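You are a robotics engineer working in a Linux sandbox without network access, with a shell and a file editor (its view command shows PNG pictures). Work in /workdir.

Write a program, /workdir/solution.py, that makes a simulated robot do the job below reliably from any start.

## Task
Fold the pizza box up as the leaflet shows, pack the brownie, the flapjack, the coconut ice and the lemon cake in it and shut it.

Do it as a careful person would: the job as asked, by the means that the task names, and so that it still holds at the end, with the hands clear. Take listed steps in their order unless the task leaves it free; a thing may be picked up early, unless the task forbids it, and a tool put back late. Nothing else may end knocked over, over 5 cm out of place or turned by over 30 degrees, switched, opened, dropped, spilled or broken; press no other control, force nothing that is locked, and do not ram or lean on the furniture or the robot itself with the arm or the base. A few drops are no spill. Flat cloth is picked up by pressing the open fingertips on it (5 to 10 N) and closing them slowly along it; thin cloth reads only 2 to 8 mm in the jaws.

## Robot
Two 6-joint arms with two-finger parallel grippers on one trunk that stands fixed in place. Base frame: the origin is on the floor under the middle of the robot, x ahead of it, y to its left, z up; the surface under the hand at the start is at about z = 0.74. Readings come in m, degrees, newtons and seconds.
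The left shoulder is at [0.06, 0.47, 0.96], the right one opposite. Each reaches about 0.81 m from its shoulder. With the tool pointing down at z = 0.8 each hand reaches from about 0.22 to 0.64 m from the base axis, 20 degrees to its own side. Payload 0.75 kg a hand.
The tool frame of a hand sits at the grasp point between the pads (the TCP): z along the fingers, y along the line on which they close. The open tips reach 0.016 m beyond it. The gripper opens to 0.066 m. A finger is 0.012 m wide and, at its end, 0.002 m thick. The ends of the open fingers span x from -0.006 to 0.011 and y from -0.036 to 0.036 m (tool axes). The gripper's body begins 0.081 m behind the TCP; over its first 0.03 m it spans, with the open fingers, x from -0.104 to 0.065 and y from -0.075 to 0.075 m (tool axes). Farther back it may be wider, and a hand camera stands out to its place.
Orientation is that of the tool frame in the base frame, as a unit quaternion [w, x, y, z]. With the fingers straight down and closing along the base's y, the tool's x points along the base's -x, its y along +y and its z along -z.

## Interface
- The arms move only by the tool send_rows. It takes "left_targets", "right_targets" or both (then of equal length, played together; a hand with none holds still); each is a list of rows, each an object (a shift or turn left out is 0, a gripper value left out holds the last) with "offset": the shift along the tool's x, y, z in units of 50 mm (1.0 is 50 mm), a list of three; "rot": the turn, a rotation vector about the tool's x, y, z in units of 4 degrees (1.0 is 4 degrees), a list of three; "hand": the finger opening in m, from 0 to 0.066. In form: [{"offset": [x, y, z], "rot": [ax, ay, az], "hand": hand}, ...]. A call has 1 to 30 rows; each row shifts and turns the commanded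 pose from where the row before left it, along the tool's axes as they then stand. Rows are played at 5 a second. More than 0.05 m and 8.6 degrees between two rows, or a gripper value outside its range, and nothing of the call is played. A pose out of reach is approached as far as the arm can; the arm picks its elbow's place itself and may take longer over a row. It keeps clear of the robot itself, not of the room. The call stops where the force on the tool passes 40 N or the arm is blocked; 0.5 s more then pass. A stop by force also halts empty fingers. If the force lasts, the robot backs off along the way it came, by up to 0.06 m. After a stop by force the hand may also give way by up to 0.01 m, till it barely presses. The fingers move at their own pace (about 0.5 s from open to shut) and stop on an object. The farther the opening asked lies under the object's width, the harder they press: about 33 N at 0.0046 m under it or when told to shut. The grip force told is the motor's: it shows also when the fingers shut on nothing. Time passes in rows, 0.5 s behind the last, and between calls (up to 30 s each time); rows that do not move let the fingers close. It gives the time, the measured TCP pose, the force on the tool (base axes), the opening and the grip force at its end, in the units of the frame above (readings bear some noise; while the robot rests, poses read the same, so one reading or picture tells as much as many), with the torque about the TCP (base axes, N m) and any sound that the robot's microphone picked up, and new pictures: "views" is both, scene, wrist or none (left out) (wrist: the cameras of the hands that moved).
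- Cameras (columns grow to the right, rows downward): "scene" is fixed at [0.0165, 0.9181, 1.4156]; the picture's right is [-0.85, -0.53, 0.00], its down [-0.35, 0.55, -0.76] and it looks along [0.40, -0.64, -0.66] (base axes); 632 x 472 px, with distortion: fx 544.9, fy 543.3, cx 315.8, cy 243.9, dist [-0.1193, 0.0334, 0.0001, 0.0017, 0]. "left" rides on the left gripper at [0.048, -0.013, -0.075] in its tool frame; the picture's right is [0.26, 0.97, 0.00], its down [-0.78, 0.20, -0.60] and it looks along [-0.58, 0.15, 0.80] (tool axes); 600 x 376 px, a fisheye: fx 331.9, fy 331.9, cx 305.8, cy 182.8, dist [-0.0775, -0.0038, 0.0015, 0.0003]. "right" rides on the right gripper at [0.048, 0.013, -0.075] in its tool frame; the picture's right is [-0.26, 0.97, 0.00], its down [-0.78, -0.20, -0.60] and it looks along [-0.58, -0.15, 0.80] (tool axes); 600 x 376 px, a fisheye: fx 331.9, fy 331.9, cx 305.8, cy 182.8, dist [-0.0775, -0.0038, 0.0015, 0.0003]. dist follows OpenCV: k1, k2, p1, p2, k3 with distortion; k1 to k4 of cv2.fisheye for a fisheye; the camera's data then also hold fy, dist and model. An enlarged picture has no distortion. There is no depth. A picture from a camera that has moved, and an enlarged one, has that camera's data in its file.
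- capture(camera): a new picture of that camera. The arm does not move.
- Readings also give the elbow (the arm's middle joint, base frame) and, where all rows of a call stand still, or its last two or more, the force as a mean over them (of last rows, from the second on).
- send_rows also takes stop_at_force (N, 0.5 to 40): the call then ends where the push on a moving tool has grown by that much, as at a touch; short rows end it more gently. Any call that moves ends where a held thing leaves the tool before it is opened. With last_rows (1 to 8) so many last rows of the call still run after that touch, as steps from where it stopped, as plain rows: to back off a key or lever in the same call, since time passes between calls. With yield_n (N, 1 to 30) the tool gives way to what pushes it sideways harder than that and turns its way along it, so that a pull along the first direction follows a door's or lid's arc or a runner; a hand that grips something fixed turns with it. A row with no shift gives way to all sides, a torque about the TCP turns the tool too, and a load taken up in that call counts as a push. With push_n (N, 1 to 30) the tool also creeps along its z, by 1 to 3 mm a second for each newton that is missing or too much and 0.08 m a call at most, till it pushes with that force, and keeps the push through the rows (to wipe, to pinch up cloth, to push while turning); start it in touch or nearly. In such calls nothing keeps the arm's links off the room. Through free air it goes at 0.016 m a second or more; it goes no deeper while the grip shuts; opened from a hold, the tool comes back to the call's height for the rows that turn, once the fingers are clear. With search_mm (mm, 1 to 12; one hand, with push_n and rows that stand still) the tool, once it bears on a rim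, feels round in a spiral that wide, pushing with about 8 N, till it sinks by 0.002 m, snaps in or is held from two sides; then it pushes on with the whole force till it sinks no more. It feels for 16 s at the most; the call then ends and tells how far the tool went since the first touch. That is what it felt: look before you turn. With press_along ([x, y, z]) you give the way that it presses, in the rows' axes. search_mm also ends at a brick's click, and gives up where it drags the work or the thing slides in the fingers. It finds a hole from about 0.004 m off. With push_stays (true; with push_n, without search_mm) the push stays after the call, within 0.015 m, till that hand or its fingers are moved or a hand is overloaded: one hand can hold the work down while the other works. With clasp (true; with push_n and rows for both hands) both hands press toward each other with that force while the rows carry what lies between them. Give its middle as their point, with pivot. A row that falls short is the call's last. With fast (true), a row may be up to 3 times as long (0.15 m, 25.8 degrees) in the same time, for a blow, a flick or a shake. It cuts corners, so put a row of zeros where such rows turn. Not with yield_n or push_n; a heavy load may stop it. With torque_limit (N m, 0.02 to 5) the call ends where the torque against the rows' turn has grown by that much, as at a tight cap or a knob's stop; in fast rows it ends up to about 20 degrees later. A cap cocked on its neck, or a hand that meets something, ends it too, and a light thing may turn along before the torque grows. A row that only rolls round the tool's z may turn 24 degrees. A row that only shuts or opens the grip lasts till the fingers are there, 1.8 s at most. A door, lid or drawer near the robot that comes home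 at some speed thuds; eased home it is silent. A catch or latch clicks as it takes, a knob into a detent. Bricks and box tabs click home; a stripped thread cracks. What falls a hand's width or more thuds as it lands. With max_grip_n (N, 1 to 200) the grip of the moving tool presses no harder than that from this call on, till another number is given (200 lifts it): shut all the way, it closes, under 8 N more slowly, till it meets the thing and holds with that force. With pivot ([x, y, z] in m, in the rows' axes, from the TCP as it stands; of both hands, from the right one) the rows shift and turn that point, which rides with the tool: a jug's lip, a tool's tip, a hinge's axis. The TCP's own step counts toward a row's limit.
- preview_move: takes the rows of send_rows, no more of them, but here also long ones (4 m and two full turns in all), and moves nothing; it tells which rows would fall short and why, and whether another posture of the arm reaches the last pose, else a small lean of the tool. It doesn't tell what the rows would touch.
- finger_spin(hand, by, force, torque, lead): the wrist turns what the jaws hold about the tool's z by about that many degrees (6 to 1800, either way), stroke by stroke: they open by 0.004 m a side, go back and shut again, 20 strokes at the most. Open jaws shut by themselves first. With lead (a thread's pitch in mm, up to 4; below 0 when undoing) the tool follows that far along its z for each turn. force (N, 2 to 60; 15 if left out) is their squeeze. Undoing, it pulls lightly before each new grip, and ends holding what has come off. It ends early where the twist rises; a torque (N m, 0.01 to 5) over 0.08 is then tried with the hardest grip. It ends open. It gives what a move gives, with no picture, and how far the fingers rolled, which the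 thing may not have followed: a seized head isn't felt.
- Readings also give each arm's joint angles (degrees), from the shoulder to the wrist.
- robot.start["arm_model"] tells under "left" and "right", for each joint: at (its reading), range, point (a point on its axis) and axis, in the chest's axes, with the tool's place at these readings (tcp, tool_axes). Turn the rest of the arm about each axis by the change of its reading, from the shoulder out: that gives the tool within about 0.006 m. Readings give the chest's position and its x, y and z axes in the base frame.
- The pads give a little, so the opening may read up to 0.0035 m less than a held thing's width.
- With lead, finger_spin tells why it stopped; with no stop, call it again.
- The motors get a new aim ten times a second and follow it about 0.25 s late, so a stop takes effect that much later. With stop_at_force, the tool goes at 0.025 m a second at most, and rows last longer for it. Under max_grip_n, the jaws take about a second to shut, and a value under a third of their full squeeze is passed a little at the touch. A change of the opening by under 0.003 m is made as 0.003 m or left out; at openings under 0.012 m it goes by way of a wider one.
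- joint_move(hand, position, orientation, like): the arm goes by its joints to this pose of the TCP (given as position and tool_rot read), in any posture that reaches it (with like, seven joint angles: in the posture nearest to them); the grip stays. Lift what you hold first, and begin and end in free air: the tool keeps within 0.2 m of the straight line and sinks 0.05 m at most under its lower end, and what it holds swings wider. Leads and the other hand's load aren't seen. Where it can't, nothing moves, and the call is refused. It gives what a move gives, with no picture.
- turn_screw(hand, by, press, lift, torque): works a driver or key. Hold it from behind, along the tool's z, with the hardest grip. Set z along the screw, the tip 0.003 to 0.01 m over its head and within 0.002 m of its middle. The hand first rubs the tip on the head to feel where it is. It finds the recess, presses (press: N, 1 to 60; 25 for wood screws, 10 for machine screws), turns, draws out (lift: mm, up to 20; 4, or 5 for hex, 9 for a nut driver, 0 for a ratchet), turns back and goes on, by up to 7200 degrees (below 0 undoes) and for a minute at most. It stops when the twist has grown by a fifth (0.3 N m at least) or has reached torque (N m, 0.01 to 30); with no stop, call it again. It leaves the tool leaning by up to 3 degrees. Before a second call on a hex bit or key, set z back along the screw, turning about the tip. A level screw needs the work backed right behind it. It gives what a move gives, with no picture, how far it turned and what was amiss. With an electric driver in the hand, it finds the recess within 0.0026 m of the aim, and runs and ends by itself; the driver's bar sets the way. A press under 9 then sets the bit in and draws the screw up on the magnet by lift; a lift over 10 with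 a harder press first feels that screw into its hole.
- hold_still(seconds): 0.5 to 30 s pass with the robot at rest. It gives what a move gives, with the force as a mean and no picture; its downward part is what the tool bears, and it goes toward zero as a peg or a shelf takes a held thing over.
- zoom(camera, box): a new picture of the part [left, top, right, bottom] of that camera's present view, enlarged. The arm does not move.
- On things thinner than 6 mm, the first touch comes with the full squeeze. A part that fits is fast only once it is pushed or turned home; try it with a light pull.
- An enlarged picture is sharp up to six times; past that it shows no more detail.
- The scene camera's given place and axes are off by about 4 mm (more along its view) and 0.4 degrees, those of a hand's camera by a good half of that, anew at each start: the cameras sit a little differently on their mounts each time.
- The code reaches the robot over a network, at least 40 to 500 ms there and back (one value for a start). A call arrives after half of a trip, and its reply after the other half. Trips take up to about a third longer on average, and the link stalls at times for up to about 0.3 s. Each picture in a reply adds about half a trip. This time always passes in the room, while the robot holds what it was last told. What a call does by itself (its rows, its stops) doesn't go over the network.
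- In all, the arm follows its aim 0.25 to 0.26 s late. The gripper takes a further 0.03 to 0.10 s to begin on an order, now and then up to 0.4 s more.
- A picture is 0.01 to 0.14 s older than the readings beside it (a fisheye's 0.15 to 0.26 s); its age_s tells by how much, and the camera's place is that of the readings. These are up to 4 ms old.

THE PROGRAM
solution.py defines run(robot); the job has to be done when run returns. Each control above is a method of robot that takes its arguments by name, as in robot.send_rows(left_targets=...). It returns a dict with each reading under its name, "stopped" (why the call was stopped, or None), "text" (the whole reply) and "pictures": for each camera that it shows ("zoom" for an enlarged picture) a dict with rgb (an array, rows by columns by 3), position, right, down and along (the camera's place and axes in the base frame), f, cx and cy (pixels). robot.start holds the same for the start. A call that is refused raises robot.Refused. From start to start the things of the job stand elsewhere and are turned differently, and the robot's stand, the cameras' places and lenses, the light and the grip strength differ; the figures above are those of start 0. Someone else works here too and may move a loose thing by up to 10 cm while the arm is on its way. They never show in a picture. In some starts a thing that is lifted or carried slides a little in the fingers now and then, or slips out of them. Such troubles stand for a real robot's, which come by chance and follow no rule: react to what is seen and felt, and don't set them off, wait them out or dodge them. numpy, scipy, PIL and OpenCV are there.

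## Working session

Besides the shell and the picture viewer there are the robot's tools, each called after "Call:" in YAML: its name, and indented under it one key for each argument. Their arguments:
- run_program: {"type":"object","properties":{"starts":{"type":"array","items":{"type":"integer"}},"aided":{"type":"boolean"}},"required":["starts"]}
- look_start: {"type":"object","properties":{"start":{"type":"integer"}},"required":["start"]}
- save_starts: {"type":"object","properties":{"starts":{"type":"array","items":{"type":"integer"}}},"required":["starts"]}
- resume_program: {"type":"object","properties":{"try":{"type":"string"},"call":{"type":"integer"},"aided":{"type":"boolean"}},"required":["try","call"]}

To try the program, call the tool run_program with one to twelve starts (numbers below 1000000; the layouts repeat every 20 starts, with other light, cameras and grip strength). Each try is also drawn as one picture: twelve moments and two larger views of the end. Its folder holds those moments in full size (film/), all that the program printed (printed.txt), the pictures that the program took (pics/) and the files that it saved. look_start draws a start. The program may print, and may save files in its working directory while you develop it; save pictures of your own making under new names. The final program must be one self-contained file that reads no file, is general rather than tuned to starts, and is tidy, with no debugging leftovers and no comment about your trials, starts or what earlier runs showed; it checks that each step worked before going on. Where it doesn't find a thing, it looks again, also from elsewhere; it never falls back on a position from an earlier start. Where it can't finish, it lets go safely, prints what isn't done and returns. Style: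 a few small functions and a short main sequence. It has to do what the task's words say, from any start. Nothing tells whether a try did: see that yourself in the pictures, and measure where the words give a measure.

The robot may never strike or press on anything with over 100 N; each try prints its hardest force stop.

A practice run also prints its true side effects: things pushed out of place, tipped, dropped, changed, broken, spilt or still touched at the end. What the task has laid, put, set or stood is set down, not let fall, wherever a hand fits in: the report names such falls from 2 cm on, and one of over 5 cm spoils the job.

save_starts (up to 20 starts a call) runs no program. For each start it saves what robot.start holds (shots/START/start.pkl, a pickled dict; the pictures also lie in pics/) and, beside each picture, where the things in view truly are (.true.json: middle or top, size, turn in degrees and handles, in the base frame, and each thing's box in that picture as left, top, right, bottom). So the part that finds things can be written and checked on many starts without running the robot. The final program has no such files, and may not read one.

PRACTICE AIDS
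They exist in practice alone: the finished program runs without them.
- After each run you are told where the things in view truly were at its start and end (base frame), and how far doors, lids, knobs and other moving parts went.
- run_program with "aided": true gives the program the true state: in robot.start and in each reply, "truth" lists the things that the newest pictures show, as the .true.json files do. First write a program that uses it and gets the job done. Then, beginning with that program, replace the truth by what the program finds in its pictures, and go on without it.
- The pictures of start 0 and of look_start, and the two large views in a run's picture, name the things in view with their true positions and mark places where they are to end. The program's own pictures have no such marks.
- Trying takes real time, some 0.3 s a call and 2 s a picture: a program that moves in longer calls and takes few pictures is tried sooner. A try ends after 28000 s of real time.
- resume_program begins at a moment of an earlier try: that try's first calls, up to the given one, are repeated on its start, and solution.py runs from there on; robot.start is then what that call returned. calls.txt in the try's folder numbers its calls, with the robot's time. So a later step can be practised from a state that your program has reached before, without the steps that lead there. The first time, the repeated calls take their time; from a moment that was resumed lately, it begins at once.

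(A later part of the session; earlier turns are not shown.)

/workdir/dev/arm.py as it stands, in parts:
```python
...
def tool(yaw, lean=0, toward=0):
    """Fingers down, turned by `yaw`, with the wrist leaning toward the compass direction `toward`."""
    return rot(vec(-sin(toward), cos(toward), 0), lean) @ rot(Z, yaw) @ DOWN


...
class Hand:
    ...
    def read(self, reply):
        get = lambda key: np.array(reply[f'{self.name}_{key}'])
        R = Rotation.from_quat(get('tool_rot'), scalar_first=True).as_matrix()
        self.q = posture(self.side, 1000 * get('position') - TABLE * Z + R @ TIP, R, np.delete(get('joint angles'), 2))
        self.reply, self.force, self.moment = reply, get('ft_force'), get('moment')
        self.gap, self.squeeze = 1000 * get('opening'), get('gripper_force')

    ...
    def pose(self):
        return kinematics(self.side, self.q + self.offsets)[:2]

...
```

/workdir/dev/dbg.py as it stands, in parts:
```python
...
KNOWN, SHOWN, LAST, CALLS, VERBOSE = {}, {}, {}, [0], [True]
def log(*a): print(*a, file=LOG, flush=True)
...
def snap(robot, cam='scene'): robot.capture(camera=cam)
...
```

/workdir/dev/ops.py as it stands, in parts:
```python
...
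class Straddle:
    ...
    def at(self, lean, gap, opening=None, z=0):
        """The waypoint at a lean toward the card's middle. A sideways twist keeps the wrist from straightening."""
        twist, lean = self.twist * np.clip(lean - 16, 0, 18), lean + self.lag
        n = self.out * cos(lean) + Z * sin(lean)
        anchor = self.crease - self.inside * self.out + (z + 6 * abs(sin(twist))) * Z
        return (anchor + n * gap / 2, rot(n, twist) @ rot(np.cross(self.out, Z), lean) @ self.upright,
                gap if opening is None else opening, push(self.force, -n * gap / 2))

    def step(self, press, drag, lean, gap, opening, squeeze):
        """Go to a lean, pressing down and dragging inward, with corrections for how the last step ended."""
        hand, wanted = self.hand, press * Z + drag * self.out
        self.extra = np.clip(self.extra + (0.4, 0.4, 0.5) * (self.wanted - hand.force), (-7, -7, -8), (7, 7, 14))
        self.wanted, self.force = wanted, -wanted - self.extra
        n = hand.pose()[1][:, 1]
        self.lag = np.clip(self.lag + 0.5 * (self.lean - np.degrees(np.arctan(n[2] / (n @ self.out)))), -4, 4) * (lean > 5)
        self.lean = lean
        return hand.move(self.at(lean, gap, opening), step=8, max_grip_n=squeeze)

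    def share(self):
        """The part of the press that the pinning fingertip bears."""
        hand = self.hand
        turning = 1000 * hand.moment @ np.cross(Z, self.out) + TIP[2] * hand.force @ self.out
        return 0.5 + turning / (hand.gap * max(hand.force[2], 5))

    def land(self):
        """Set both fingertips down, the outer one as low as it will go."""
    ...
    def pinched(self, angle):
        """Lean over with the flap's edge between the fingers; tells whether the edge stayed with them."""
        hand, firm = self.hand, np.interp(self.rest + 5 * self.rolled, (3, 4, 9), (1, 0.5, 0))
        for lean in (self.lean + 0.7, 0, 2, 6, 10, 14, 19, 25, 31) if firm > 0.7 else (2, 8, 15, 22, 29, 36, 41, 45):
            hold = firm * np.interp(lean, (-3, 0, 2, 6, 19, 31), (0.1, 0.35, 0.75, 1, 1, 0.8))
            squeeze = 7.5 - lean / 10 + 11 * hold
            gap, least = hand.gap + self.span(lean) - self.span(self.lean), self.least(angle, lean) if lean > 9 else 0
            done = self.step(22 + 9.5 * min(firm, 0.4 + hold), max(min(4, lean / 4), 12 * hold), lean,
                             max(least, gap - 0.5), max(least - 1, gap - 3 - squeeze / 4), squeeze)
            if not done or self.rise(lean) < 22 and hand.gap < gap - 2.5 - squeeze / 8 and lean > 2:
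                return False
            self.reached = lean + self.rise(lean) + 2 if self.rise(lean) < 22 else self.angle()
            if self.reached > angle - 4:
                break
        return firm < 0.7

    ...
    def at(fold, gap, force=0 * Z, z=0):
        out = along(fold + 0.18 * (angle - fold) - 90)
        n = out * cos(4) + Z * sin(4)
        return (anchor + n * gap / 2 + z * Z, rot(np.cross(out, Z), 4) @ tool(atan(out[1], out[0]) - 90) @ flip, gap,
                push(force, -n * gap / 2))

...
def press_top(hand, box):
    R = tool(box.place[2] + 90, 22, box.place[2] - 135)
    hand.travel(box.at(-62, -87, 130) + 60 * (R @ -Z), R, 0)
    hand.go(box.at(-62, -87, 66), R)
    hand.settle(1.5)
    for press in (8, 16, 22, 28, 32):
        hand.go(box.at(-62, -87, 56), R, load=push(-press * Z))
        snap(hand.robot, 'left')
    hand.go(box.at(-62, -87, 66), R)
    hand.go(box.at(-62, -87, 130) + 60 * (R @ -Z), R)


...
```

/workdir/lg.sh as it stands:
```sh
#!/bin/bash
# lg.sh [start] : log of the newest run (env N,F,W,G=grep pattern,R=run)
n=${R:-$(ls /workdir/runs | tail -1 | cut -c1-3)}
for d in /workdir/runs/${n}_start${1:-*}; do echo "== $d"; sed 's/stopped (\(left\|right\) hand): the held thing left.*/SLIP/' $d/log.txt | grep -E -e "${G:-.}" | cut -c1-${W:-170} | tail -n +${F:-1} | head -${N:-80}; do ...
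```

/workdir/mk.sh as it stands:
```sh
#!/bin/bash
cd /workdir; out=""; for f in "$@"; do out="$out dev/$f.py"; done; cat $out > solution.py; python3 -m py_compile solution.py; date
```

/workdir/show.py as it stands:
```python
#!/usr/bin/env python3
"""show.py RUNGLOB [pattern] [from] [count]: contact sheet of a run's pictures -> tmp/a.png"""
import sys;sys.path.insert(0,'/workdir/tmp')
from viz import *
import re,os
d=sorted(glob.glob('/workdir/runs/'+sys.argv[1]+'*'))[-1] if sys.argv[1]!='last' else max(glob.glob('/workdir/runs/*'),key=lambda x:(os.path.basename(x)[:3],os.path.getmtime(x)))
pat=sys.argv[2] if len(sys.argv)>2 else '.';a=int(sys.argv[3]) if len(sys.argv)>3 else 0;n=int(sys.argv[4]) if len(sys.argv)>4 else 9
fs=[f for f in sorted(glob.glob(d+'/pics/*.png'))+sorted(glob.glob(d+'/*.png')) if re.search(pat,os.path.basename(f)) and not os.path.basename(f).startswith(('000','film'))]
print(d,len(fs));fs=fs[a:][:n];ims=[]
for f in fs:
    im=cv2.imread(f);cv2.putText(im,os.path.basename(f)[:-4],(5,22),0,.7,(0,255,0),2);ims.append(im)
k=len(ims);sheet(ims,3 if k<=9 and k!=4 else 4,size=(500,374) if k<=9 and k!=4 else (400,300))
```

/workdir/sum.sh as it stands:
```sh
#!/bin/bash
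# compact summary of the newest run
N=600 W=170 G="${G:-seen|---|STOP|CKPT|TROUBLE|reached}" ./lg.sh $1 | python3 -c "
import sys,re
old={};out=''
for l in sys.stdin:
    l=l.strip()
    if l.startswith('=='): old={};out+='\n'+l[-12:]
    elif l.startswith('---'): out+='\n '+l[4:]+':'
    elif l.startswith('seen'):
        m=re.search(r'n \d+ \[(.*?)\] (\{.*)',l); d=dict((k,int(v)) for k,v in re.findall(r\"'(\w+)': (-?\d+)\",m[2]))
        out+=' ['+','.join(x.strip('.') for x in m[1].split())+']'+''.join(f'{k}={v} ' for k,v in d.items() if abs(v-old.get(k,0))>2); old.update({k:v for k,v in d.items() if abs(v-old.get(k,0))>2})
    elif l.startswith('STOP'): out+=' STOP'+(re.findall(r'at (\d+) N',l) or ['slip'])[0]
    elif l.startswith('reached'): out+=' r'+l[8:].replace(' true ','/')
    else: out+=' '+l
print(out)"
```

View /workdir/tmp/a.png

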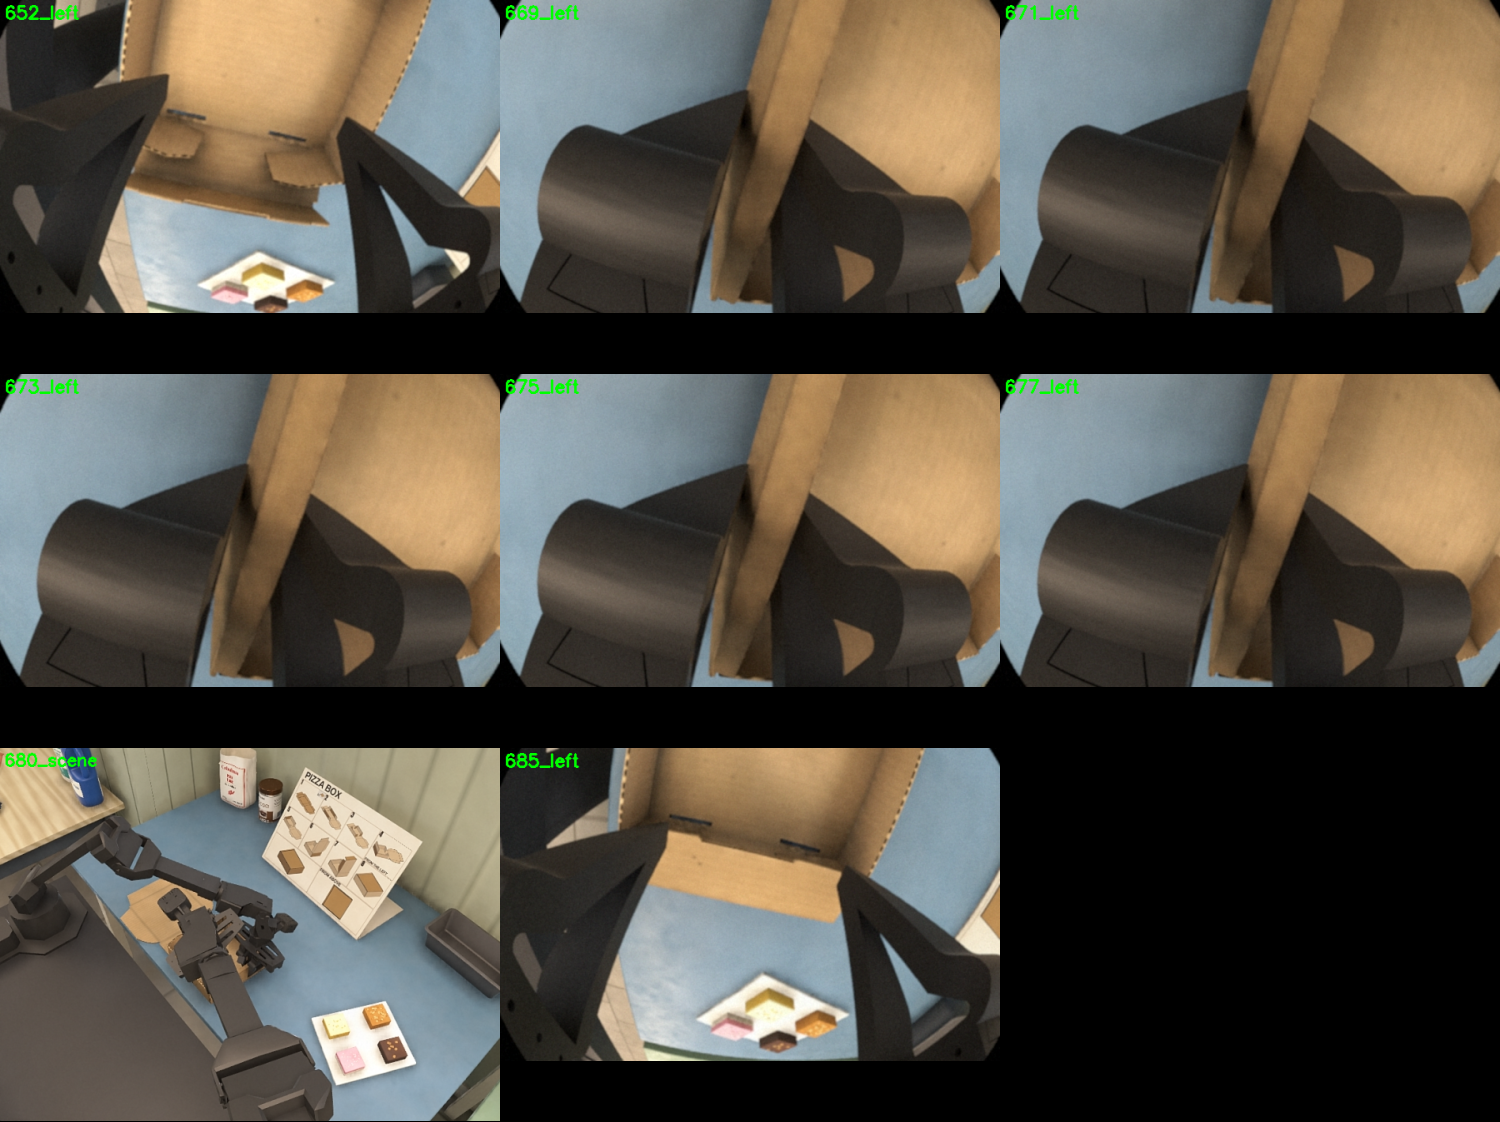

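```bash
cd /workdir && python3 - <<'E'
s=open('dev/ops.py').read()
s=s.replace("R = tool(box.place[2] + 90, 22, box.place[2] - 135)","R = tool(box.place[2] + 90, 22, box.place[2] + 175)")
s=s.replace("box.at(-62, -87,","box.at(-58, -84,")
s=s.replace("        snap(hand.robot, 'left')\n","        snap(hand.robot, 'right'); log({k: KNOWN[k] for k in ('front', 'top', 'inner', 'near side', 'far side', 'near front ear')})\n")
open('dev/ops.py','w').write(s)
E
./mk.sh arm see cal ops dbg e_loc e1 e_run
```

```text
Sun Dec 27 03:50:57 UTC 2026
```

Call:
resume_program:
  try: "040_start38"
  call: 596
  aided: true

```text
start 38: the program ran to its end; ended at 842 s after 35 calls; force stops 0; side effects: none; picture: runs/042_start38/film.png
truly, at the start (base frame, m): pizza box middle [0.392, 0.191, 0.741], turned 3.0 degrees; brownie middle [0.499, -0.299, 0.759], turned -117.0 degrees; pizza box inside top [0.392, 0.192, 0.743], turned 3.0 degrees; flapjack middle [0.537, -0.222, 0.759], turned -115.0 degrees; coconut ice middle [0.409, -0.255, 0.759], turned -113.0 degrees; lemon cake middle [0.448, -0.178, 0.759], turned -116.0 degrees; pizza box front wall middle [0.397, 0.074, 0.741], turned to -0.0 degrees (shut 90.0, open 0.0); pizza box left front ear middle [0.285, 0.068, 0.741], turned to -0.0 degrees (shut 90.0, open 0.0); pizza box wall top middle [0.398, 0.045, 0.741], turned to -0.0 degrees (shut 90.0, open 0.0); pizza box inner wall middle [0.399, 0.016, 0.741], turned to 0.0 degrees (shut 90.0, open 0.0); pizza box left side middle [0.28, 0.186, 0.741], turned to 0.0 degrees (shut 90.0, open 0.0); pizza box right front ear middle [0.509, 0.078, 0.741], turned to -0.0 degrees (shut 90.0, open 0.0); pizza box right side middle [0.504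, 0.196, 0.741], turned to 0.0 degrees (shut 90.0, open 0.0); pizza box back wall middle [0.386, 0.308, 0.741], turned to -0.0 degrees (shut 90.0, open 0.0); pizza box left back ear middle [0.275, 0.302, 0.741], turned to 0.0 degrees (shut 90.0, open 0.0); square cake slab middle [0.473, -0.238, 0.744], turned -116.0 degrees
truly, at the end (base frame, m): pizza box middle [0.36, 0.15, 0.742], turned -1.0 degrees; brownie middle [0.499, -0.299, 0.759], turned -117.0 degrees; pizza box inside top [0.36, 0.151, 0.743], turned -1.0 degrees; flapjack middle [0.537, -0.222, 0.759], turned -115.0 degrees; coconut ice middle [0.409, -0.255, 0.759], turned -113.0 degrees; lemon cake middle [0.448, -0.178, 0.759], turned -116.0 degrees; pizza box wall top middle [0.358, 0.061, 0.793], turned to 78.9 degrees (shut 90.0, open 0.0); pizza box inner wall middle [0.359, 0.065, 0.769], turned to 100.1 degrees (shut 90.0, open 0.0); pizza box front wall middle [0.358, 0.058, 0.767], turned to 89.6 degrees (shut 90.0, open 0.0); pizza box right side middle [0.447, 0.148, 0.767], turned to 89.1 degrees (shut 90.0, open 0.0); pizza box left side middle [0.273, 0.151, 0.767], turned to 89.2 degrees (shut 90.0, open 0.0); pizza box right back ear middle [0.42, 0.242, 0.768], turned to 80.3 degrees (shut 90.0, open 0.0); pizza box back wall middle [0.362, 0.267, 0.742], turned to -0.2 degrees (shut 90.0, open 0.0); pizza box lid middle [0.364, 0.379, 0.741], turned to 0.1 degrees (shut 90.0, open 0.0); pizza box right lid wing middle [0.466, 0.381, 0.742], turned to 0.4 degrees (shut 90.0, open 0.0); pizza box left lid wing middle [0.262, 0.384, 0.742], turned to 0.2 degrees (shut 90.0, open 0.0)
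truly, parts that move: pizza box front wall turns from 90 (shut) to 0 (open) degrees: -0 at the start, -0 to 90.6 on the way, 89.6 at the end; pizza box left front ear turns from 90 (shut) to 0 (open) degrees: -0 at the start, -0 to 90 on the way, 89.6 at the end; pizza box wall top turns from 90 (shut) to 0 (open) degrees: -0 at the start, -0.2 to 80.9 on the way, 78.9 at the end; pizza box inner wall turns from 90 (shut) to 0 (open) degrees: 0 at the start, 0 to 134.4 on the way, 100.1 at the end; pizza box left side turns from 90 (shut) to 0 (open) degrees: 0 at the start, 0 to 89.2 on the way, 89.2 at the end; pizza box right front ear turns from 90 (shut) to 0 (open) degrees: -0 at the start, -0 to 129.3 on the way, 89.6 at the end; pizza box right side turns from 90 (shut) to 0 (open) degrees: 0 at the start, 0 to 92.1 on the way, 89.1 at the end; pizza box back wall turns from 90 (shut) to 0 (open) degrees: -0 at the start, -0.9 to -0 on the way, -0.2 at the end
```

```bash
cd /workdir && ./lg.sh; ./show.py last
```

```text
== /workdir/runs/042_start38
--- roll
l#597 @385,12,108 e-1,1,-3 F-4,5,0 M-1,-6 a0,2 g51.9/0 F=49 nf=83 I=73 NS=84 ff=79 FS=80 nb=78 fb=80 [356,150,0] 
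l#598 @386,50,60 e-2,0,3 F1,-4,5 M15,8 a-1,-6 g48.8/0 F=69 nf=86 T=3 I=103 ff=101 [357,152,0] 
l#599 @386,74,53 e-1,0,-0 F1,-5,10 M20,4 a14,-18 g42.6/0 F=88 nf=89 ff=129 FS=92 
l#600 @386,70,58 e-1,-1,2 F-2,2,0 M2,-5 a1,-7 g39.9/1 F=77 nf=87 ff=87 FS=82 [357,154,0] 
  STOP stopped in row 5 (left hand): the held thing left the tool; the commanded pose is now the  ['-1,0,0', '0,0,-0']
l#602 @386,71,26 e-0,1,0 F-2,3,0 M-4,2 a2,1 g28.2/2 F=90 nf=90 T=12 I=134 NS=88 ff=90 FS=88 [360,151,-1] 
l#603 @386,60,20 e2,5,-1 F-4,6,10 M16,-3 a13,-5 g19.2/6 T=32 I=130 [361,150,-1] 
l#604 @386,60,20 e2,4,-2 F-2,2,7 M1,8 a10,-5 g15.1/16 T=40 I=128 
l#605 @386,60,19 e2,3,-3 F-3,2,7 M-8,-4 a7,-7 g12.0/18 T=47 I=126 [361,149,-1] 
l#606 @386,60,19 e2,2,-3 F-3,2,6 M1,-1 a7,-7 g11.7/7 T=52 I=123 
r#607 @279,68,186 e-4,3,-6 F-2,-5,-1 M3,4 a-2,0 g0.0/26 T=55 
r#608 @302,66,66 e1,-2,-2 F0,0,1 M-2,0 a-3,2 g0.0/27 T=57 I=121 
r#609 @302,66,66 e1,-4,-4 F-1,-4,1 M3,0 a-7,1 g0.0/26 
r#610 @302,66,66 e2,-1,-2 F-0,-2,0 M-2,1 a-0,-1 g0.0/26 T=59 
r#611 @302,66,66 e0,-1,-2 F-1,-4,-0 M3,-4 a-3,-0 g0.0/26 
r#612 @302,66,56 e-4,1,1 F1,-3,14 M-16,-11 a5,15 g0.0/26 I=119 [361,150,-1] 
{'front': 90.5, 'top': 60.3, 'inner': 119.2, 'near side': 89.2, 'far side': 89.1, 'near front ear': 90.0}
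r#614 @302,66,56 e-4,2,-1 F3,-3,23 M-21,-18 a16,36 g0.0/25 T=70 I=110 
{'front': 90.5, 'top': 70.2, 'inner': 109.8, 'near side': 89.2, 'far side': 89.1, 'near front ear': 90.0}
r#616 @302,66,56 e-4,2,-2 F6,0,28 M-23,-22 a26,51 g0.0/26 T=81 I=100 [360,150,-1]  heard: click, click
{'front': 90.5, 'top': 80.7, 'inner': 99.7, 'near side': 89.2, 'far side': 89.1, 'near front ear': 90.0}
r#619 @297,69,54 e0,0,1 F-1,2,3 M-14,0 a-0,-0 g0.0/26 
{'front': 90.5, 'top': 80.8, 'inner': 99.6, 'near side': 89.2, 'far side': 89.1, 'near front ear': 90.0}
r#622 @297,68,54 e-0,-1,1 F-1,-2,1 M-2,4 a0,2 g0.0/26 [360,150,-1 tilt1] 
{'front': 89.6, 'top': 80.9, 'inner': 99.5, 'near side': 89.2, 'far side': 89.1, 'near front ear': 89.6}
r#624 @302,66,66 e-1,2,3 F-1,-0,-0 M1,1 a1,0 g0.0/26 [360,150,-1] 
r#625 @279,68,186 e-1,2,-1 F0,0,-2 M-2,-1 a2,-1 g0.0/26 
l#627 @386,60,19 e1,1,-6 F0,1,1 M-1,-1 a8,-8 g30.0/0 T=79 
l#628 @389,60,120 e0,2,0 F0,0,-2 M-2,-3 a3,-3 g30.0/0 
l#629 @360,89,130 e1,0,1 F2,-3,-1 M2,6 a2,1 g66.0/0 
  seen [ 1.5 -0.8  0.1] n 58 [360. 150.  -1.] {'F': 90, 'nf': 90, 'T': 79, 'I': 100, 'NS': 89, 'ff': 90, 'FS': 89, 'nb': 78, 'fb': 80}
CKPT roll 631
/workdir/runs/042_start38 8
```

```bash
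cd /workdir
echo "042 roll wings flap" > dev/resume.txt; ./mk.sh arm see cal ops dbg e_loc e1 e_run
```

```text
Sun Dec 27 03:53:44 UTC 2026
```

Call:
resume_program:
  try: "042_start38"
  call: 631
  aided: true

```text
start 38: the program ran to its end; ended at 1061 s after 169 calls; force stops 3, the hardest at 47 N; side effects: none; picture: runs/043_start38/film.png
truly, at the start (base frame, m): pizza box middle [0.392, 0.191, 0.741], turned 3.0 degrees; brownie middle [0.499, -0.299, 0.759], turned -117.0 degrees; pizza box inside top [0.392, 0.192, 0.743], turned 3.0 degrees; flapjack middle [0.537, -0.222, 0.759], turned -115.0 degrees; coconut ice middle [0.409, -0.255, 0.759], turned -113.0 degrees; lemon cake middle [0.448, -0.178, 0.759], turned -116.0 degrees; pizza box front wall middle [0.397, 0.074, 0.741], turned to -0.0 degrees (shut 90.0, open 0.0); pizza box left front ear middle [0.285, 0.068, 0.741], turned to -0.0 degrees (shut 90.0, open 0.0); pizza box wall top middle [0.398, 0.045, 0.741], turned to -0.0 degrees (shut 90.0, open 0.0); pizza box inner wall middle [0.399, 0.016, 0.741], turned to 0.0 degrees (shut 90.0, open 0.0); pizza box left side middle [0.28, 0.186, 0.741], turned to 0.0 degrees (shut 90.0, open 0.0); pizza box right front ear middle [0.509, 0.078, 0.741], turned to -0.0 degrees (shut 90.0, open 0.0); pizza box right side middle [0.504, 0.196, 0.741], turned to 0.0 degrees (shut 90.0, open 0.0); pizza box back wall middle [0.386, 0.308, 0.741], turned to -0.0 degrees (shut 90.0, open 0.0); pizza box left back ear middle [0.275, 0.302, 0.741], turned to 0.0 degrees (shut 90.0, open 0.0); square cake slab middle [0.473, -0.238, 0.744], turned -116.0 degrees
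truly, at the end (base frame, m): pizza box middle [0.472, 0.106, 0.742], turned 12.0 degrees; brownie middle [0.499, -0.299, 0.759], turned -117.0 degrees; pizza box inside top [0.471, 0.108, 0.743], turned 12.0 degrees; flapjack middle [0.537, -0.222, 0.759], turned -115.0 degrees; coconut ice middle [0.409, -0.255, 0.759], turned -113.0 degrees; lemon cake middle [0.448, -0.178, 0.759], turned -116.0 degrees; pizza box left side middle [0.387, 0.088, 0.767], turned to 89.0 degrees (shut 90.0, open 0.0); pizza box left back ear middle [0.394, 0.186, 0.768], turned to 77.5 degrees (shut 90.0, open 0.0); pizza box wall top middle [0.49, 0.019, 0.793], turned to 78.5 degrees (shut 90.0, open 0.0); pizza box left front ear middle [0.434, 0.007, 0.768], turned to 89.6 degrees (shut 90.0, open 0.0); pizza box inner wall middle [0.489, 0.023, 0.769], turned to 100.6 degrees (shut 90.0, open 0.0); pizza box front wall middle [0.491, 0.016, 0.767], turned to 89.6 degrees (shut 90.0, open 0.0); pizza box right back ear middle [0.51, 0.209, 0.768], turned to 80.1 degrees (shut 90.0, open 0.0); pizza box right side middle [0.557, 0.124, 0.767], turned to 88.8 degrees (shut 90.0, open 0.0); pizza box back wall middle [0.447, 0.221, 0.742], turned to -0.0 degrees (shut 90.0, open 0.0); pizza box left lid wing middle [0.341, 0.316, 0.761], turned to 83.0 degrees (shut 90.0, open 0.0)
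truly, parts that move: pizza box front wall turns from 90 (shut) to 0 (open) degrees: -0 at the start, -0 to 90.6 on the way, 89.6 at the end; pizza box left front ear turns from 90 (shut) to 0 (open) degrees: -0 at the start, -0 to 90 on the way, 89.6 at the end; pizza box wall top turns from 90 (shut) to 0 (open) degrees: -0 at the start, -0.2 to 80.9 on the way, 78.5 at the end; pizza box inner wall turns from 90 (shut) to 0 (open) degrees: 0 at the start, 0 to 134.4 on the way, 100.6 at the end; pizza box left side turns from 90 (shut) to 0 (open) degrees: 0 at the start, 0 to 89.2 on the way, 89 at the end; pizza box right front ear turns from 90 (shut) to 0 (open) degrees: -0 at the start, -0 to 129.3 on the way, 89.6 at the end; pizza box right side turns from 90 (shut) to 0 (open) degrees: 0 at the start, 0 to 92.1 on the way, 88.8 at the end; pizza box back wall turns from 90 (shut) to 0 (open) degrees: -0 at the start, -0.9 to 0.1 on the way, -0 at the end
```

```bash
cd /workdir && ./sum.sh
```

```text
/043_start38
 wings: [360,150,-1]F=90 nf=90 T=79 I=100 NS=89 ff=90 FS=89 nb=78 fb=80  r22/5 [361,149,-1]fw=5  r69/74 [355,150,-1]fw=36  r159/158 [353,148,-1]fw=85  [353,148,-1] [400,131,0] r45/46 STOP47 [399,130,0]nw=18  r93/74 [403,130,-1]nw=39  r162/157 [403,130,-1]nw=83  CKPT wings 761
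 flap: [403,130,-1] STOP40 r17/1 [434,114,5] STOP41 r31/12 [472,106,12]fl=12  TROUBLE the left arm cannot reach far enough
```

```bash
cd /workdir && N=400 ./lg.sh | grep -n -A60 -e '--- flap'; N=400 ./lg.sh | grep -B16 -A22 'reached 45' 
```

```text
131:--- flap
132-l#762 @407,461,123 e-1,1,0 F-3,1,-0 M2,-3 a3,3 g65.8/0 
133-  seen [-1.9  0.1  0.1] n 74 [403. 130.  -1.] {'F': 90, 'nf': 90, 'T': 79, 'I': 100, 'NS': 89, 'ff': 90, 'FS': 89, 'nb': 78, 'fb': 80, 'fw': 84, 'nw': 83}
134-l#765 @406,459,9 e-1,-1,-1 F1,-0,1 M1,2 a1,2 g65.8/0 
135-l#766 @406,459,1 e-2,0,1 F-1,-5,21 M57,5 a7,2 g64.8/0 
136-l#767 @406,459,1 e-2,1,0 F-0,-0,28 M-99,19 a12,1 g66.0/1 
137-l#768 @406,457,1 e-2,0,1 F-2,3,26 M-73,13 a9,1 g60.8/4 
138-l#769 @406,457,1 e-2,0,1 F-1,2,22 M-67,15 a9,1 g60.7/4 
139-l#770 @406,457,2 e-2,1,1 F2,1,24 M-78,3 a11,1 g60.6/10 
140-l#771 @406,457,3 e-2,-2,1 F1,7,19 M-50,1 a2,2 g60.4/10 fl=4 [409,127,0] 
141-l#772 @406,456,4 e-4,-8,-0 F0,12,27 M-69,6 a-11,5 g60.2/17 [417,121,2] 
142-l#773 @406,456,6 e-5,-23,-1 F-1,11,22 M-56,-4 a-32,5 g58.3/14 fl=8 [425,105,3] 
143-l#774 @406,455,9 e-5,-26,-2 F-0,13,37 M-89,0 a-45,-2 g57.9/15 fl=14 [433,102,5] 
144-  STOP stopped in row 1 (left hand): the force on the tool passed its limit at 40 N (the readings ['2,0,-1', '-1,-0,0']
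145-l#776 @401,427,9 e0,-0,-0 F-0,0,-0 M1,-6 a-0,-1 g57.8/0 fl=1 [437,99,6] 
146-  reached 17 true 1
147-l#777 @406,460,4 e1,-9,1 F1,-5,14 M-57,11 a9,-4 g66.0/0 [434,112,5] 
148-l#778 @406,460,108 e1,0,-2 F-0,-1,-1 M0,3 a1,2 g66.0/0 [434,114,5] 
149-l#779 @406,460,123 e-0,-2,0 F0,-1,-1 M1,-2 a1,0 g66.0/0 
150-  seen [-2.7  0.9 -0.1] n 46 [434. 114.   5.] {'F': 90, 'nf': 90, 'T': 78, 'I': 100, 'NS': 89, 'ff': 90, 'FS': 89, 'nb': 78, 'fb': 80, 'fw': 84, 'nw': 83, 'fl': 2}
151-l#782 @403,443,10 e-0,0,2 F0,-1,1 M-1,3 a1,1 g66.0/0 
152-l#783 @403,443,1 e-3,1,1 F-0,-2,18 M58,15 a7,4 g65.5/0 
153-l#784 @403,443,1 e-3,1,1 F2,-4,24 M-91,2 a12,3 g66.0/0 
154-l#785 @403,441,1 e-3,0,1 F-1,0,20 M-62,0 a11,3 g60.8/0 
155-l#786 @403,441,1 e-3,-0,1 F0,1,19 M-49,-6 a8,3 g59.6/6 
156-l#787 @403,440,2 e-3,1,0 F-4,3,32 M-104,7 a10,2 g59.6/5 
157-l#788 @403,440,3 e-3,1,0 F-2,8,23 M-61,4 a2,4 g59.3/9 fl=6 [435,114,5] 
158-l#789 @403,440,4 e-4,-6,-0 F-1,12,27 M-58,-1 a-8,10 g59.0/16 [446,108,7] 
159-l#790 @403,439,6 e-5,-15,-1 F-1,14,31 M-75,-8 a-26,4 g58.8/16 fl=10 [456,101,9] 
160-l#791 @404,439,9 e-6,-19,-1 F-1,13,32 M-75,-14 a-33,3 g58.4/16 fl=17 [461,98,10] 
161-l#792 @404,438,11 e-7,-23,-2 F-0,11,34 M-68,-8 a-49,3 g57.9/16 fl=22 [467,96,12] 
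162-l#793 @404,436,14 e-8,-27,-2 F0,14,35 M-54,-14 a-63,-1 g57.2/14 fl=28 [473,93,13] 
163-  STOP stopped in row 1 (left hand): the force on the tool passed its limit at 41 N (the readings ['-0,0,3', '1,0,0']
164-l#795 @397,410,15 e0,-1,-0 F-0,0,-0 M2,-4 a-2,-0 g56.9/0 fl=12 [474,93,13] 
165-  reached 31 true 12
166-l#796 @403,443,4 e-0,-6,1 F2,-5,11 M-48,2 a9,-1 g66.0/0 [472,105,12] 
167-l#797 @403,443,108 e2,1,-2 F0,1,-1 M0,-1 a2,0 g65.9/0 [472,106,12] 
168-l#798 @431,115,130 e-2,1,2 F-3,3,0 M0,0 a-2,2 g65.9/0 
169-  seen [-35.8  -8.6  -0.7] n 46 [472. 106.  12.] {'F': 90, 'nf': 90, 'T': 78, 'I': 101, 'NS': 89, 'ff': 90, 'FS': 89, 'nb': 78, 'fb': 80, 'fw': 84, 'nw': 83, 'fl': 12}
170-TROUBLE the left arm cannot reach far enough
l#705 @301,378,9 e-1,1,1 F1,-0,0 M-4,3 a0,1 g66.0/0 
l#706 @301,378,1 e-2,2,2 F1,4,30 M1,96 a3,1 g65.6/0 
l#707 @301,378,1 e-2,2,1 F1,0,26 M5,81 a0,3 g65.5/0 
l#708 @301,378,1 e-2,2,1 F-3,-1,26 M-5,69 a3,5 g65.8/0 
l#709 @301,378,1 e-2,2,0 F-2,2,25 M1,8 a2,3 g65.8/0 
l#710 @303,378,2 e-1,2,1 F-4,-0,25 M13,-64 a2,4 g59.5/0 [399,131,0] 
l#711 @303,378,2 e-0,3,1 F-4,1,29 M21,-84 a1,4 g59.1/7 
l#712 @304,378,2 e-2,3,1 F-4,1,32 M21,-95 a-0,6 g59.0/9 nw=2 
l#713 @304,378,3 e-2,2,0 F-5,-1,30 M17,-94 a0,3 g58.8/9 nw=4 
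l#714 @304,378,4 e-2,3,0 F-12,-2,34 M16,-94 a5,1 g58.7/16 nw=7 
l#715 @305,378,6 e-1,3,-0 F-13,-2,28 M1,-84 a2,-4 g58.3/16 nw=11 [398,130,0] 
l#716 @305,378,8 e-1,3,0 F-13,0,33 M8,-95 a4,-4 g57.9/17 nw=17 
l#717 @306,378,10 e-1,3,0 F-13,-2,31 M9,-79 a4,-5 g57.4/15 nw=22 
l#718 @307,378,12 e-0,3,0 F-15,1,36 M25,-73 a5,-4 g56.5/16 nw=29 
l#719 @309,378,15 e-1,3,0 F-13,-1,35 M22,-59 a9,-8 g55.4/12 nw=37 
l#720 @311,378,17 e-1,3,1 F-9,1,34 M10,-39 a7,-4 g53.6/11 nw=46 
  reached 45 true 46
  STOP stopped in row 2 (left hand): the force on the tool passed its limit at 47 N (the readings ['1,-0,6', '0,0,-0']
l#722 @309,381,19 e0,0,0 F1,-0,4 M1,-16 a0,-0 g56.3/0 nw=18 
l#723 @300,378,108 e1,0,2 F0,1,-2 M-2,-5 a1,-1 g66.0/0 [399,130,0] 
l#724 @300,378,123 e1,1,1 F1,0,-1 M-3,-2 a1,-1 g66.0/0 
  seen [-0.9  2.5 -0.5] n 216 [399. 130.   0.] {'F': 90, 'nf': 90, 'T': 79, 'I': 100, 'NS': 89, 'ff': 90, 'FS': 89, 'nb': 78, 'fb': 80, 'fw': 85, 'nw': 18}
l#727 @305,378,24 e-1,-1,1 F1,0,-0 M3,3 a-1,1 g66.0/0 
l#728 @305,378,2 e-3,0,0 F0,3,22 M19,-73 a2,4 g65.8/0 
l#729 @307,378,2 e-2,0,1 F-4,-2,24 M10,-74 a1,5 g60.0/0 
l#730 @307,378,2 e-0,0,1 F-1,-2,20 M3,-65 a1,4 g55.7/5 
l#731 @310,378,4 e-3,0,1 F-4,-0,26 M18,-66 a2,8 g55.1/9 nw=25 
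l#732 @311,378,7 e-4,0,1 F-5,-1,24 M11,-64 a0,3 g54.2/6 nw=32 
l#733 @312,378,10 e-3,0,1 F-6,-1,24 M17,-54 a1,5 g52.6/7 nw=42 
l#734 @314,378,12 e-3,0,1 F-6,2,26 M31,-55 a2,2 g50.8/5 nw=52 
l#735 @316,378,15 e-3,1,2 F-4,-1,23 M23,-45 a5,4 g48.5/2 nw=62 
l#736 @319,378,16 e-5,0,2 F-8,-1,25 M9,-8 a3,12 g43.8/8 nw=70 
l#737 @322,378,16 e-10,1,2 F-10,3,26 M-1,3 a4,23 g40.4/11 
l#738 @324,378,16 e-11,1,2 F-10,-1,25 M-39,4 a7,20 g40.7/4 nw=74 
l#739 @324,378,15 e-12,1,3 F-11,-1,28 M-7,35 a7,24 g40.6/4 
  reached 93 true 74
l#740 @304,378,4 e-7,1,1 F-5,1,21 M14,-59 a-0,10 g65.0/0 nw=39 [403,130,-1] 
l#741 @304,378,108 e0,0,-1 F-0,0,-3 M-2,-1 a1,-4 g66.0/0 
l#742 @304,378,123 e0,0,0 F-0,-0,-2 M-5,-2 a1,-0 g66.0/0 
```

```bash
cd /workdir && python3 - <<'E'
s=open('dev/ops.py').read()
s=s.replace("""        hand, wanted = self.hand, press * Z + drag * self.out
        self.extra = np.clip(self.extra + (0.4, 0.4, 0.5) * (self.wanted - hand.force), (-7, -7, -8), (7, 7, 14))
""","""        hand = self.hand
        slid = (self.crease - self.inside * self.out - hand.pose()[0] + hand.pose()[1][:, 1] * np.sign(hand.pose()[1][:, 1] @ self.out) * hand.gap / 2) @ self.out
        wanted = press * Z + max(0, min(drag, 0.36 * hand.force[2]) - 0.3 * max(0, slid - 4)) * self.out
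        self.extra = np.clip(self.extra + (0.3, 0.3, 0.5) * (self.wanted - hand.force), (-7, -7, -8), (7, 7, 14))
""")
s=s.replace("self.step(22 + 9.5 * min(firm, 0.4 + hold)","self.step(22 + 8.5 * firm")
open('dev/ops.py','w').write(s)
E
echo "043 wings flap" > dev/resume.txt; ./mk.sh arm see cal ops dbg e_loc e1 e_run
```

```text
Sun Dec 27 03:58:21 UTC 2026
```

Call:
resume_program:
  try: "043_start38"
  call: 761
  aided: true

```text
start 38: the program ran to its end; ended at 1062 s after 41 calls; force stops 3, the hardest at 47 N; side effects: none; picture: runs/044_start38/film.png
truly, at the start (base frame, m): pizza box middle [0.392, 0.191, 0.741], turned 3.0 degrees; brownie middle [0.499, -0.299, 0.759], turned -117.0 degrees; pizza box inside top [0.392, 0.192, 0.743], turned 3.0 degrees; flapjack middle [0.537, -0.222, 0.759], turned -115.0 degrees; coconut ice middle [0.409, -0.255, 0.759], turned -113.0 degrees; lemon cake middle [0.448, -0.178, 0.759], turned -116.0 degrees; pizza box front wall middle [0.397, 0.074, 0.741], turned to -0.0 degrees (shut 90.0, open 0.0); pizza box left front ear middle [0.285, 0.068, 0.741], turned to -0.0 degrees (shut 90.0, open 0.0); pizza box wall top middle [0.398, 0.045, 0.741], turned to -0.0 degrees (shut 90.0, open 0.0); pizza box inner wall middle [0.399, 0.016, 0.741], turned to 0.0 degrees (shut 90.0, open 0.0); pizza box left side middle [0.28, 0.186, 0.741], turned to 0.0 degrees (shut 90.0, open 0.0); pizza box right front ear middle [0.509, 0.078, 0.741], turned to -0.0 degrees (shut 90.0, open 0.0); pizza box right side middle [0.504, 0.196, 0.741], turned to 0.0 degrees (shut 90.0, open 0.0); pizza box back wall middle [0.386, 0.308, 0.741], turned to -0.0 degrees (shut 90.0, open 0.0);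 pizza box left back ear middle [0.275, 0.302, 0.741], turned to 0.0 degrees (shut 90.0, open 0.0); square cake slab middle [0.473, -0.238, 0.744], turned -116.0 degrees
truly, at the end (base frame, m): pizza box middle [0.462, 0.108, 0.742], turned 10.0 degrees; brownie middle [0.499, -0.299, 0.759], turned -117.0 degrees; pizza box inside top [0.461, 0.11, 0.743], turned 10.0 degrees; flapjack middle [0.537, -0.222, 0.759], turned -115.0 degrees; coconut ice middle [0.409, -0.255, 0.759], turned -113.0 degrees; lemon cake middle [0.448, -0.178, 0.759], turned -116.0 degrees; pizza box left side middle [0.376, 0.093, 0.767], turned to 89.0 degrees (shut 90.0, open 0.0); pizza box wall top middle [0.477, 0.021, 0.793], turned to 78.5 degrees (shut 90.0, open 0.0); pizza box left back ear middle [0.387, 0.191, 0.768], turned to 77.5 degrees (shut 90.0, open 0.0); pizza box inner wall middle [0.476, 0.025, 0.769], turned to 100.6 degrees (shut 90.0, open 0.0); pizza box left front ear middle [0.42, 0.011, 0.768], turned to 89.6 degrees (shut 90.0, open 0.0); pizza box front wall middle [0.477, 0.018, 0.767], turned to 89.6 degrees (shut 90.0, open 0.0); pizza box right side middle [0.547, 0.123, 0.767], turned to 88.8 degrees (shut 90.0, open 0.0); pizza box right back ear middle [0.504, 0.21, 0.768], turned to 80.2 degrees (shut 90.0, open 0.0); pizza box back wall middle [0.441, 0.224, 0.742], turned to -0.0 degrees (shut 90.0, open 0.0); pizza box left lid wing middle [0.338, 0.323, 0.761], turned to 83.1 degrees (shut 90.0, open 0.0)
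truly, parts that move: pizza box front wall turns from 90 (shut) to 0 (open) degrees: -0 at the start, -0 to 89.6 on the way, 89.6 at the end; pizza box left front ear turns from 90 (shut) to 0 (open) degrees: -0 at the start, -0 to 89.6 on the way, 89.6 at the end; pizza box wall top turns from 90 (shut) to 0 (open) degrees: -0 at the start, -0 to 78.9 on the way, 78.5 at the end; pizza box inner wall turns from 90 (shut) to 0 (open) degrees: 0 at the start, 0 to 100.6 on the way, 100.6 at the end; pizza box left side turns from 90 (shut) to 0 (open) degrees: 0 at the start, 0 to 89.2 on the way, 89 at the end; pizza box right front ear turns from 90 (shut) to 0 (open) degrees: -0 at the start, -0 to -0 on the way, -0 at the end; pizza box right side turns from 90 (shut) to 0 (open) degrees: 0 at the start, 0 to 89.1 on the way, 88.8 at the end; pizza box back wall turns from 90 (shut) to 0 (open) degrees: -0 at the start, -0.5 to 0.1 on the way, -0 at the end
```

```bash
cd /workdir && ./lg.sh
```

```text
== /workdir/runs/044_start38
--- flap
l#762 @407,461,123 e-0,1,0 F-2,0,0 M0,-1 a2,1 g65.8/0 F=90 nf=90 T=79 I=100 NS=89 ff=90 FS=89 nb=78 fb=80 fw=84 nw=83 [403,130,-1] 
  seen [-0.8 -0.3  0.3] n 74 [403. 130.  -1.] {'F': 90, 'nf': 90, 'T': 79, 'I': 100, 'NS': 89, 'ff': 90, 'FS': 89, 'nb': 78, 'fb': 80, 'fw': 84, 'nw': 83}
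l#765 @406,459,9 e-1,-1,-1 F1,-1,1 M3,5 a2,2 g65.8/0 
l#766 @406,459,1 e-2,0,1 F-3,-6,22 M59,0 a7,4 g64.8/0 
l#767 @406,459,1 e-2,1,0 F0,-1,28 M-103,15 a12,2 g66.0/1 
l#768 @406,457,1 e-2,0,0 F-0,1,24 M-78,20 a9,-0 g60.9/6 
l#769 @406,457,1 e-2,0,0 F0,1,24 M-77,18 a11,-0 g60.8/6 
l#770 @406,456,2 e-2,1,0 F-0,3,28 M-90,8 a7,-0 g60.8/6 
l#771 @406,456,3 e-3,-1,0 F1,8,17 M-50,3 a1,1 g60.5/9 fl=4 [406,128,0] 
l#772 @406,456,4 e-3,-1,0 F1,8,23 M-60,0 a1,5 g60.3/16 fl=7 [408,127,0] 
l#773 @406,456,6 e-4,-6,-1 F-2,12,26 M-70,7 a-14,5 g60.0/14 fl=10 [418,123,2] 
l#774 @406,455,8 e-4,-8,-1 F-2,11,34 M-85,4 a-23,7 g59.5/15 fl=16 [424,121,3] 
  STOP stopped in row 1 (left hand): the force on the tool passed its limit at 40 N (the readings ['-1,1,8', '-0,0,0']
l#776 @401,443,11 e0,-0,-0 F-1,-0,0 M1,-5 a-1,-0 g58.6/0 fl=3 [434,116,5] 
  reached 17 true 3
l#777 @406,459,4 e-0,-9,1 F-0,-7,16 M-60,9 a8,-2 g66.0/0 [434,119,5] 
l#778 @406,459,108 e0,1,-2 F1,-0,-1 M-2,1 a1,0 g66.0/0 [434,121,5] 
l#779 @406,459,123 e-1,-2,-1 F-1,-0,-1 M1,-1 a1,2 g66.0/0 
  seen [-2.9 -0.4 -0.2] n 49 [434. 121.   5.] {'F': 90, 'nf': 90, 'T': 78, 'I': 100, 'NS': 89, 'ff': 90, 'FS': 89, 'nb': 78, 'fb': 80, 'fw': 84, 'nw': 83, 'fl': 3}
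l#782 @403,449,11 e1,1,2 F1,1,0 M1,-1 a3,0 g66.0/0 
l#783 @403,449,11 e-0,-0,0 F0,0,2 M4,5 a-1,3 g66.0/0 
l#784 @403,449,1 e-3,1,1 F-2,-3,23 M62,8 a6,2 g65.2/0 
l#785 @403,449,1 e-3,1,1 F-0,-2,23 M-85,5 a11,2 g66.0/0 
l#786 @404,447,1 e-3,1,1 F-1,-1,21 M-67,-6 a10,1 g60.9/2 
l#787 @404,447,1 e-3,0,1 F-0,-1,21 M-57,1 a9,2 g59.4/8 
l#788 @404,446,2 e-3,2,0 F-3,2,33 M-108,6 a11,1 g59.4/9 
l#789 @404,446,3 e-4,0,0 F-3,9,23 M-58,-2 a-0,4 g59.2/9 fl=7 [438,120,6] 
l#790 @404,445,4 e-4,-7,-1 F-3,11,25 M-60,-7 a-12,5 g59.0/12 [447,114,7] 
l#791 @404,445,6 e-4,-8,-1 F-1,10,33 M-79,-2 a-17,3 g58.7/16 fl=14 [449,113,8] 
l#792 @404,444,9 e-6,-14,-1 F-0,12,32 M-67,-10 a-36,4 g58.3/14 fl=18 [460,108,10] 
l#793 @404,444,11 e-6,-15,-1 F2,10,29 M-66,-3 a-37,2 g57.8/14 fl=25 [461,108,10] 
l#794 @404,442,14 e-6,-14,-1 F1,9,34 M-64,1 a-42,0 g56.6/15 fl=32 
l#795 @404,440,16 e-6,-14,-1 F2,9,35 M-49,11 a-48,1 g55.4/10 fl=40 
l#796 @404,438,18 e-6,-13,-1 F1,7,35 M-26,-1 a-43,-2 g52.2/10 fl=49 
  reached 50 true 49
  STOP stopped in row 2 (left hand): the force on the tool passed its limit at 47 N (the readings ['-1,-1,6', '-0,0,0']
l#798 @398,426,19 e-0,0,0 F0,-1,4 M-16,-2 a0,-0 g55.0/0 fl=21 
l#799 @403,449,108 e1,-0,1 F-1,-1,-2 M2,0 a2,1 g66.0/0 [462,108,10] 
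l#800 @431,121,130 e-2,-1,-2 F-3,3,-0 M-1,1 a1,4 g66.0/0 
  seen [-26.8  -5.4  -0.3] n 46 [462. 108.  10.] {'F': 90, 'nf': 90, 'T': 78, 'I': 101, 'NS': 89, 'ff': 90, 'FS': 89, 'nb': 78, 'fb': 80, 'fw': 84, 'nw': 83, 'fl': 21}
TROUBLE the left arm cannot reach far enough
```

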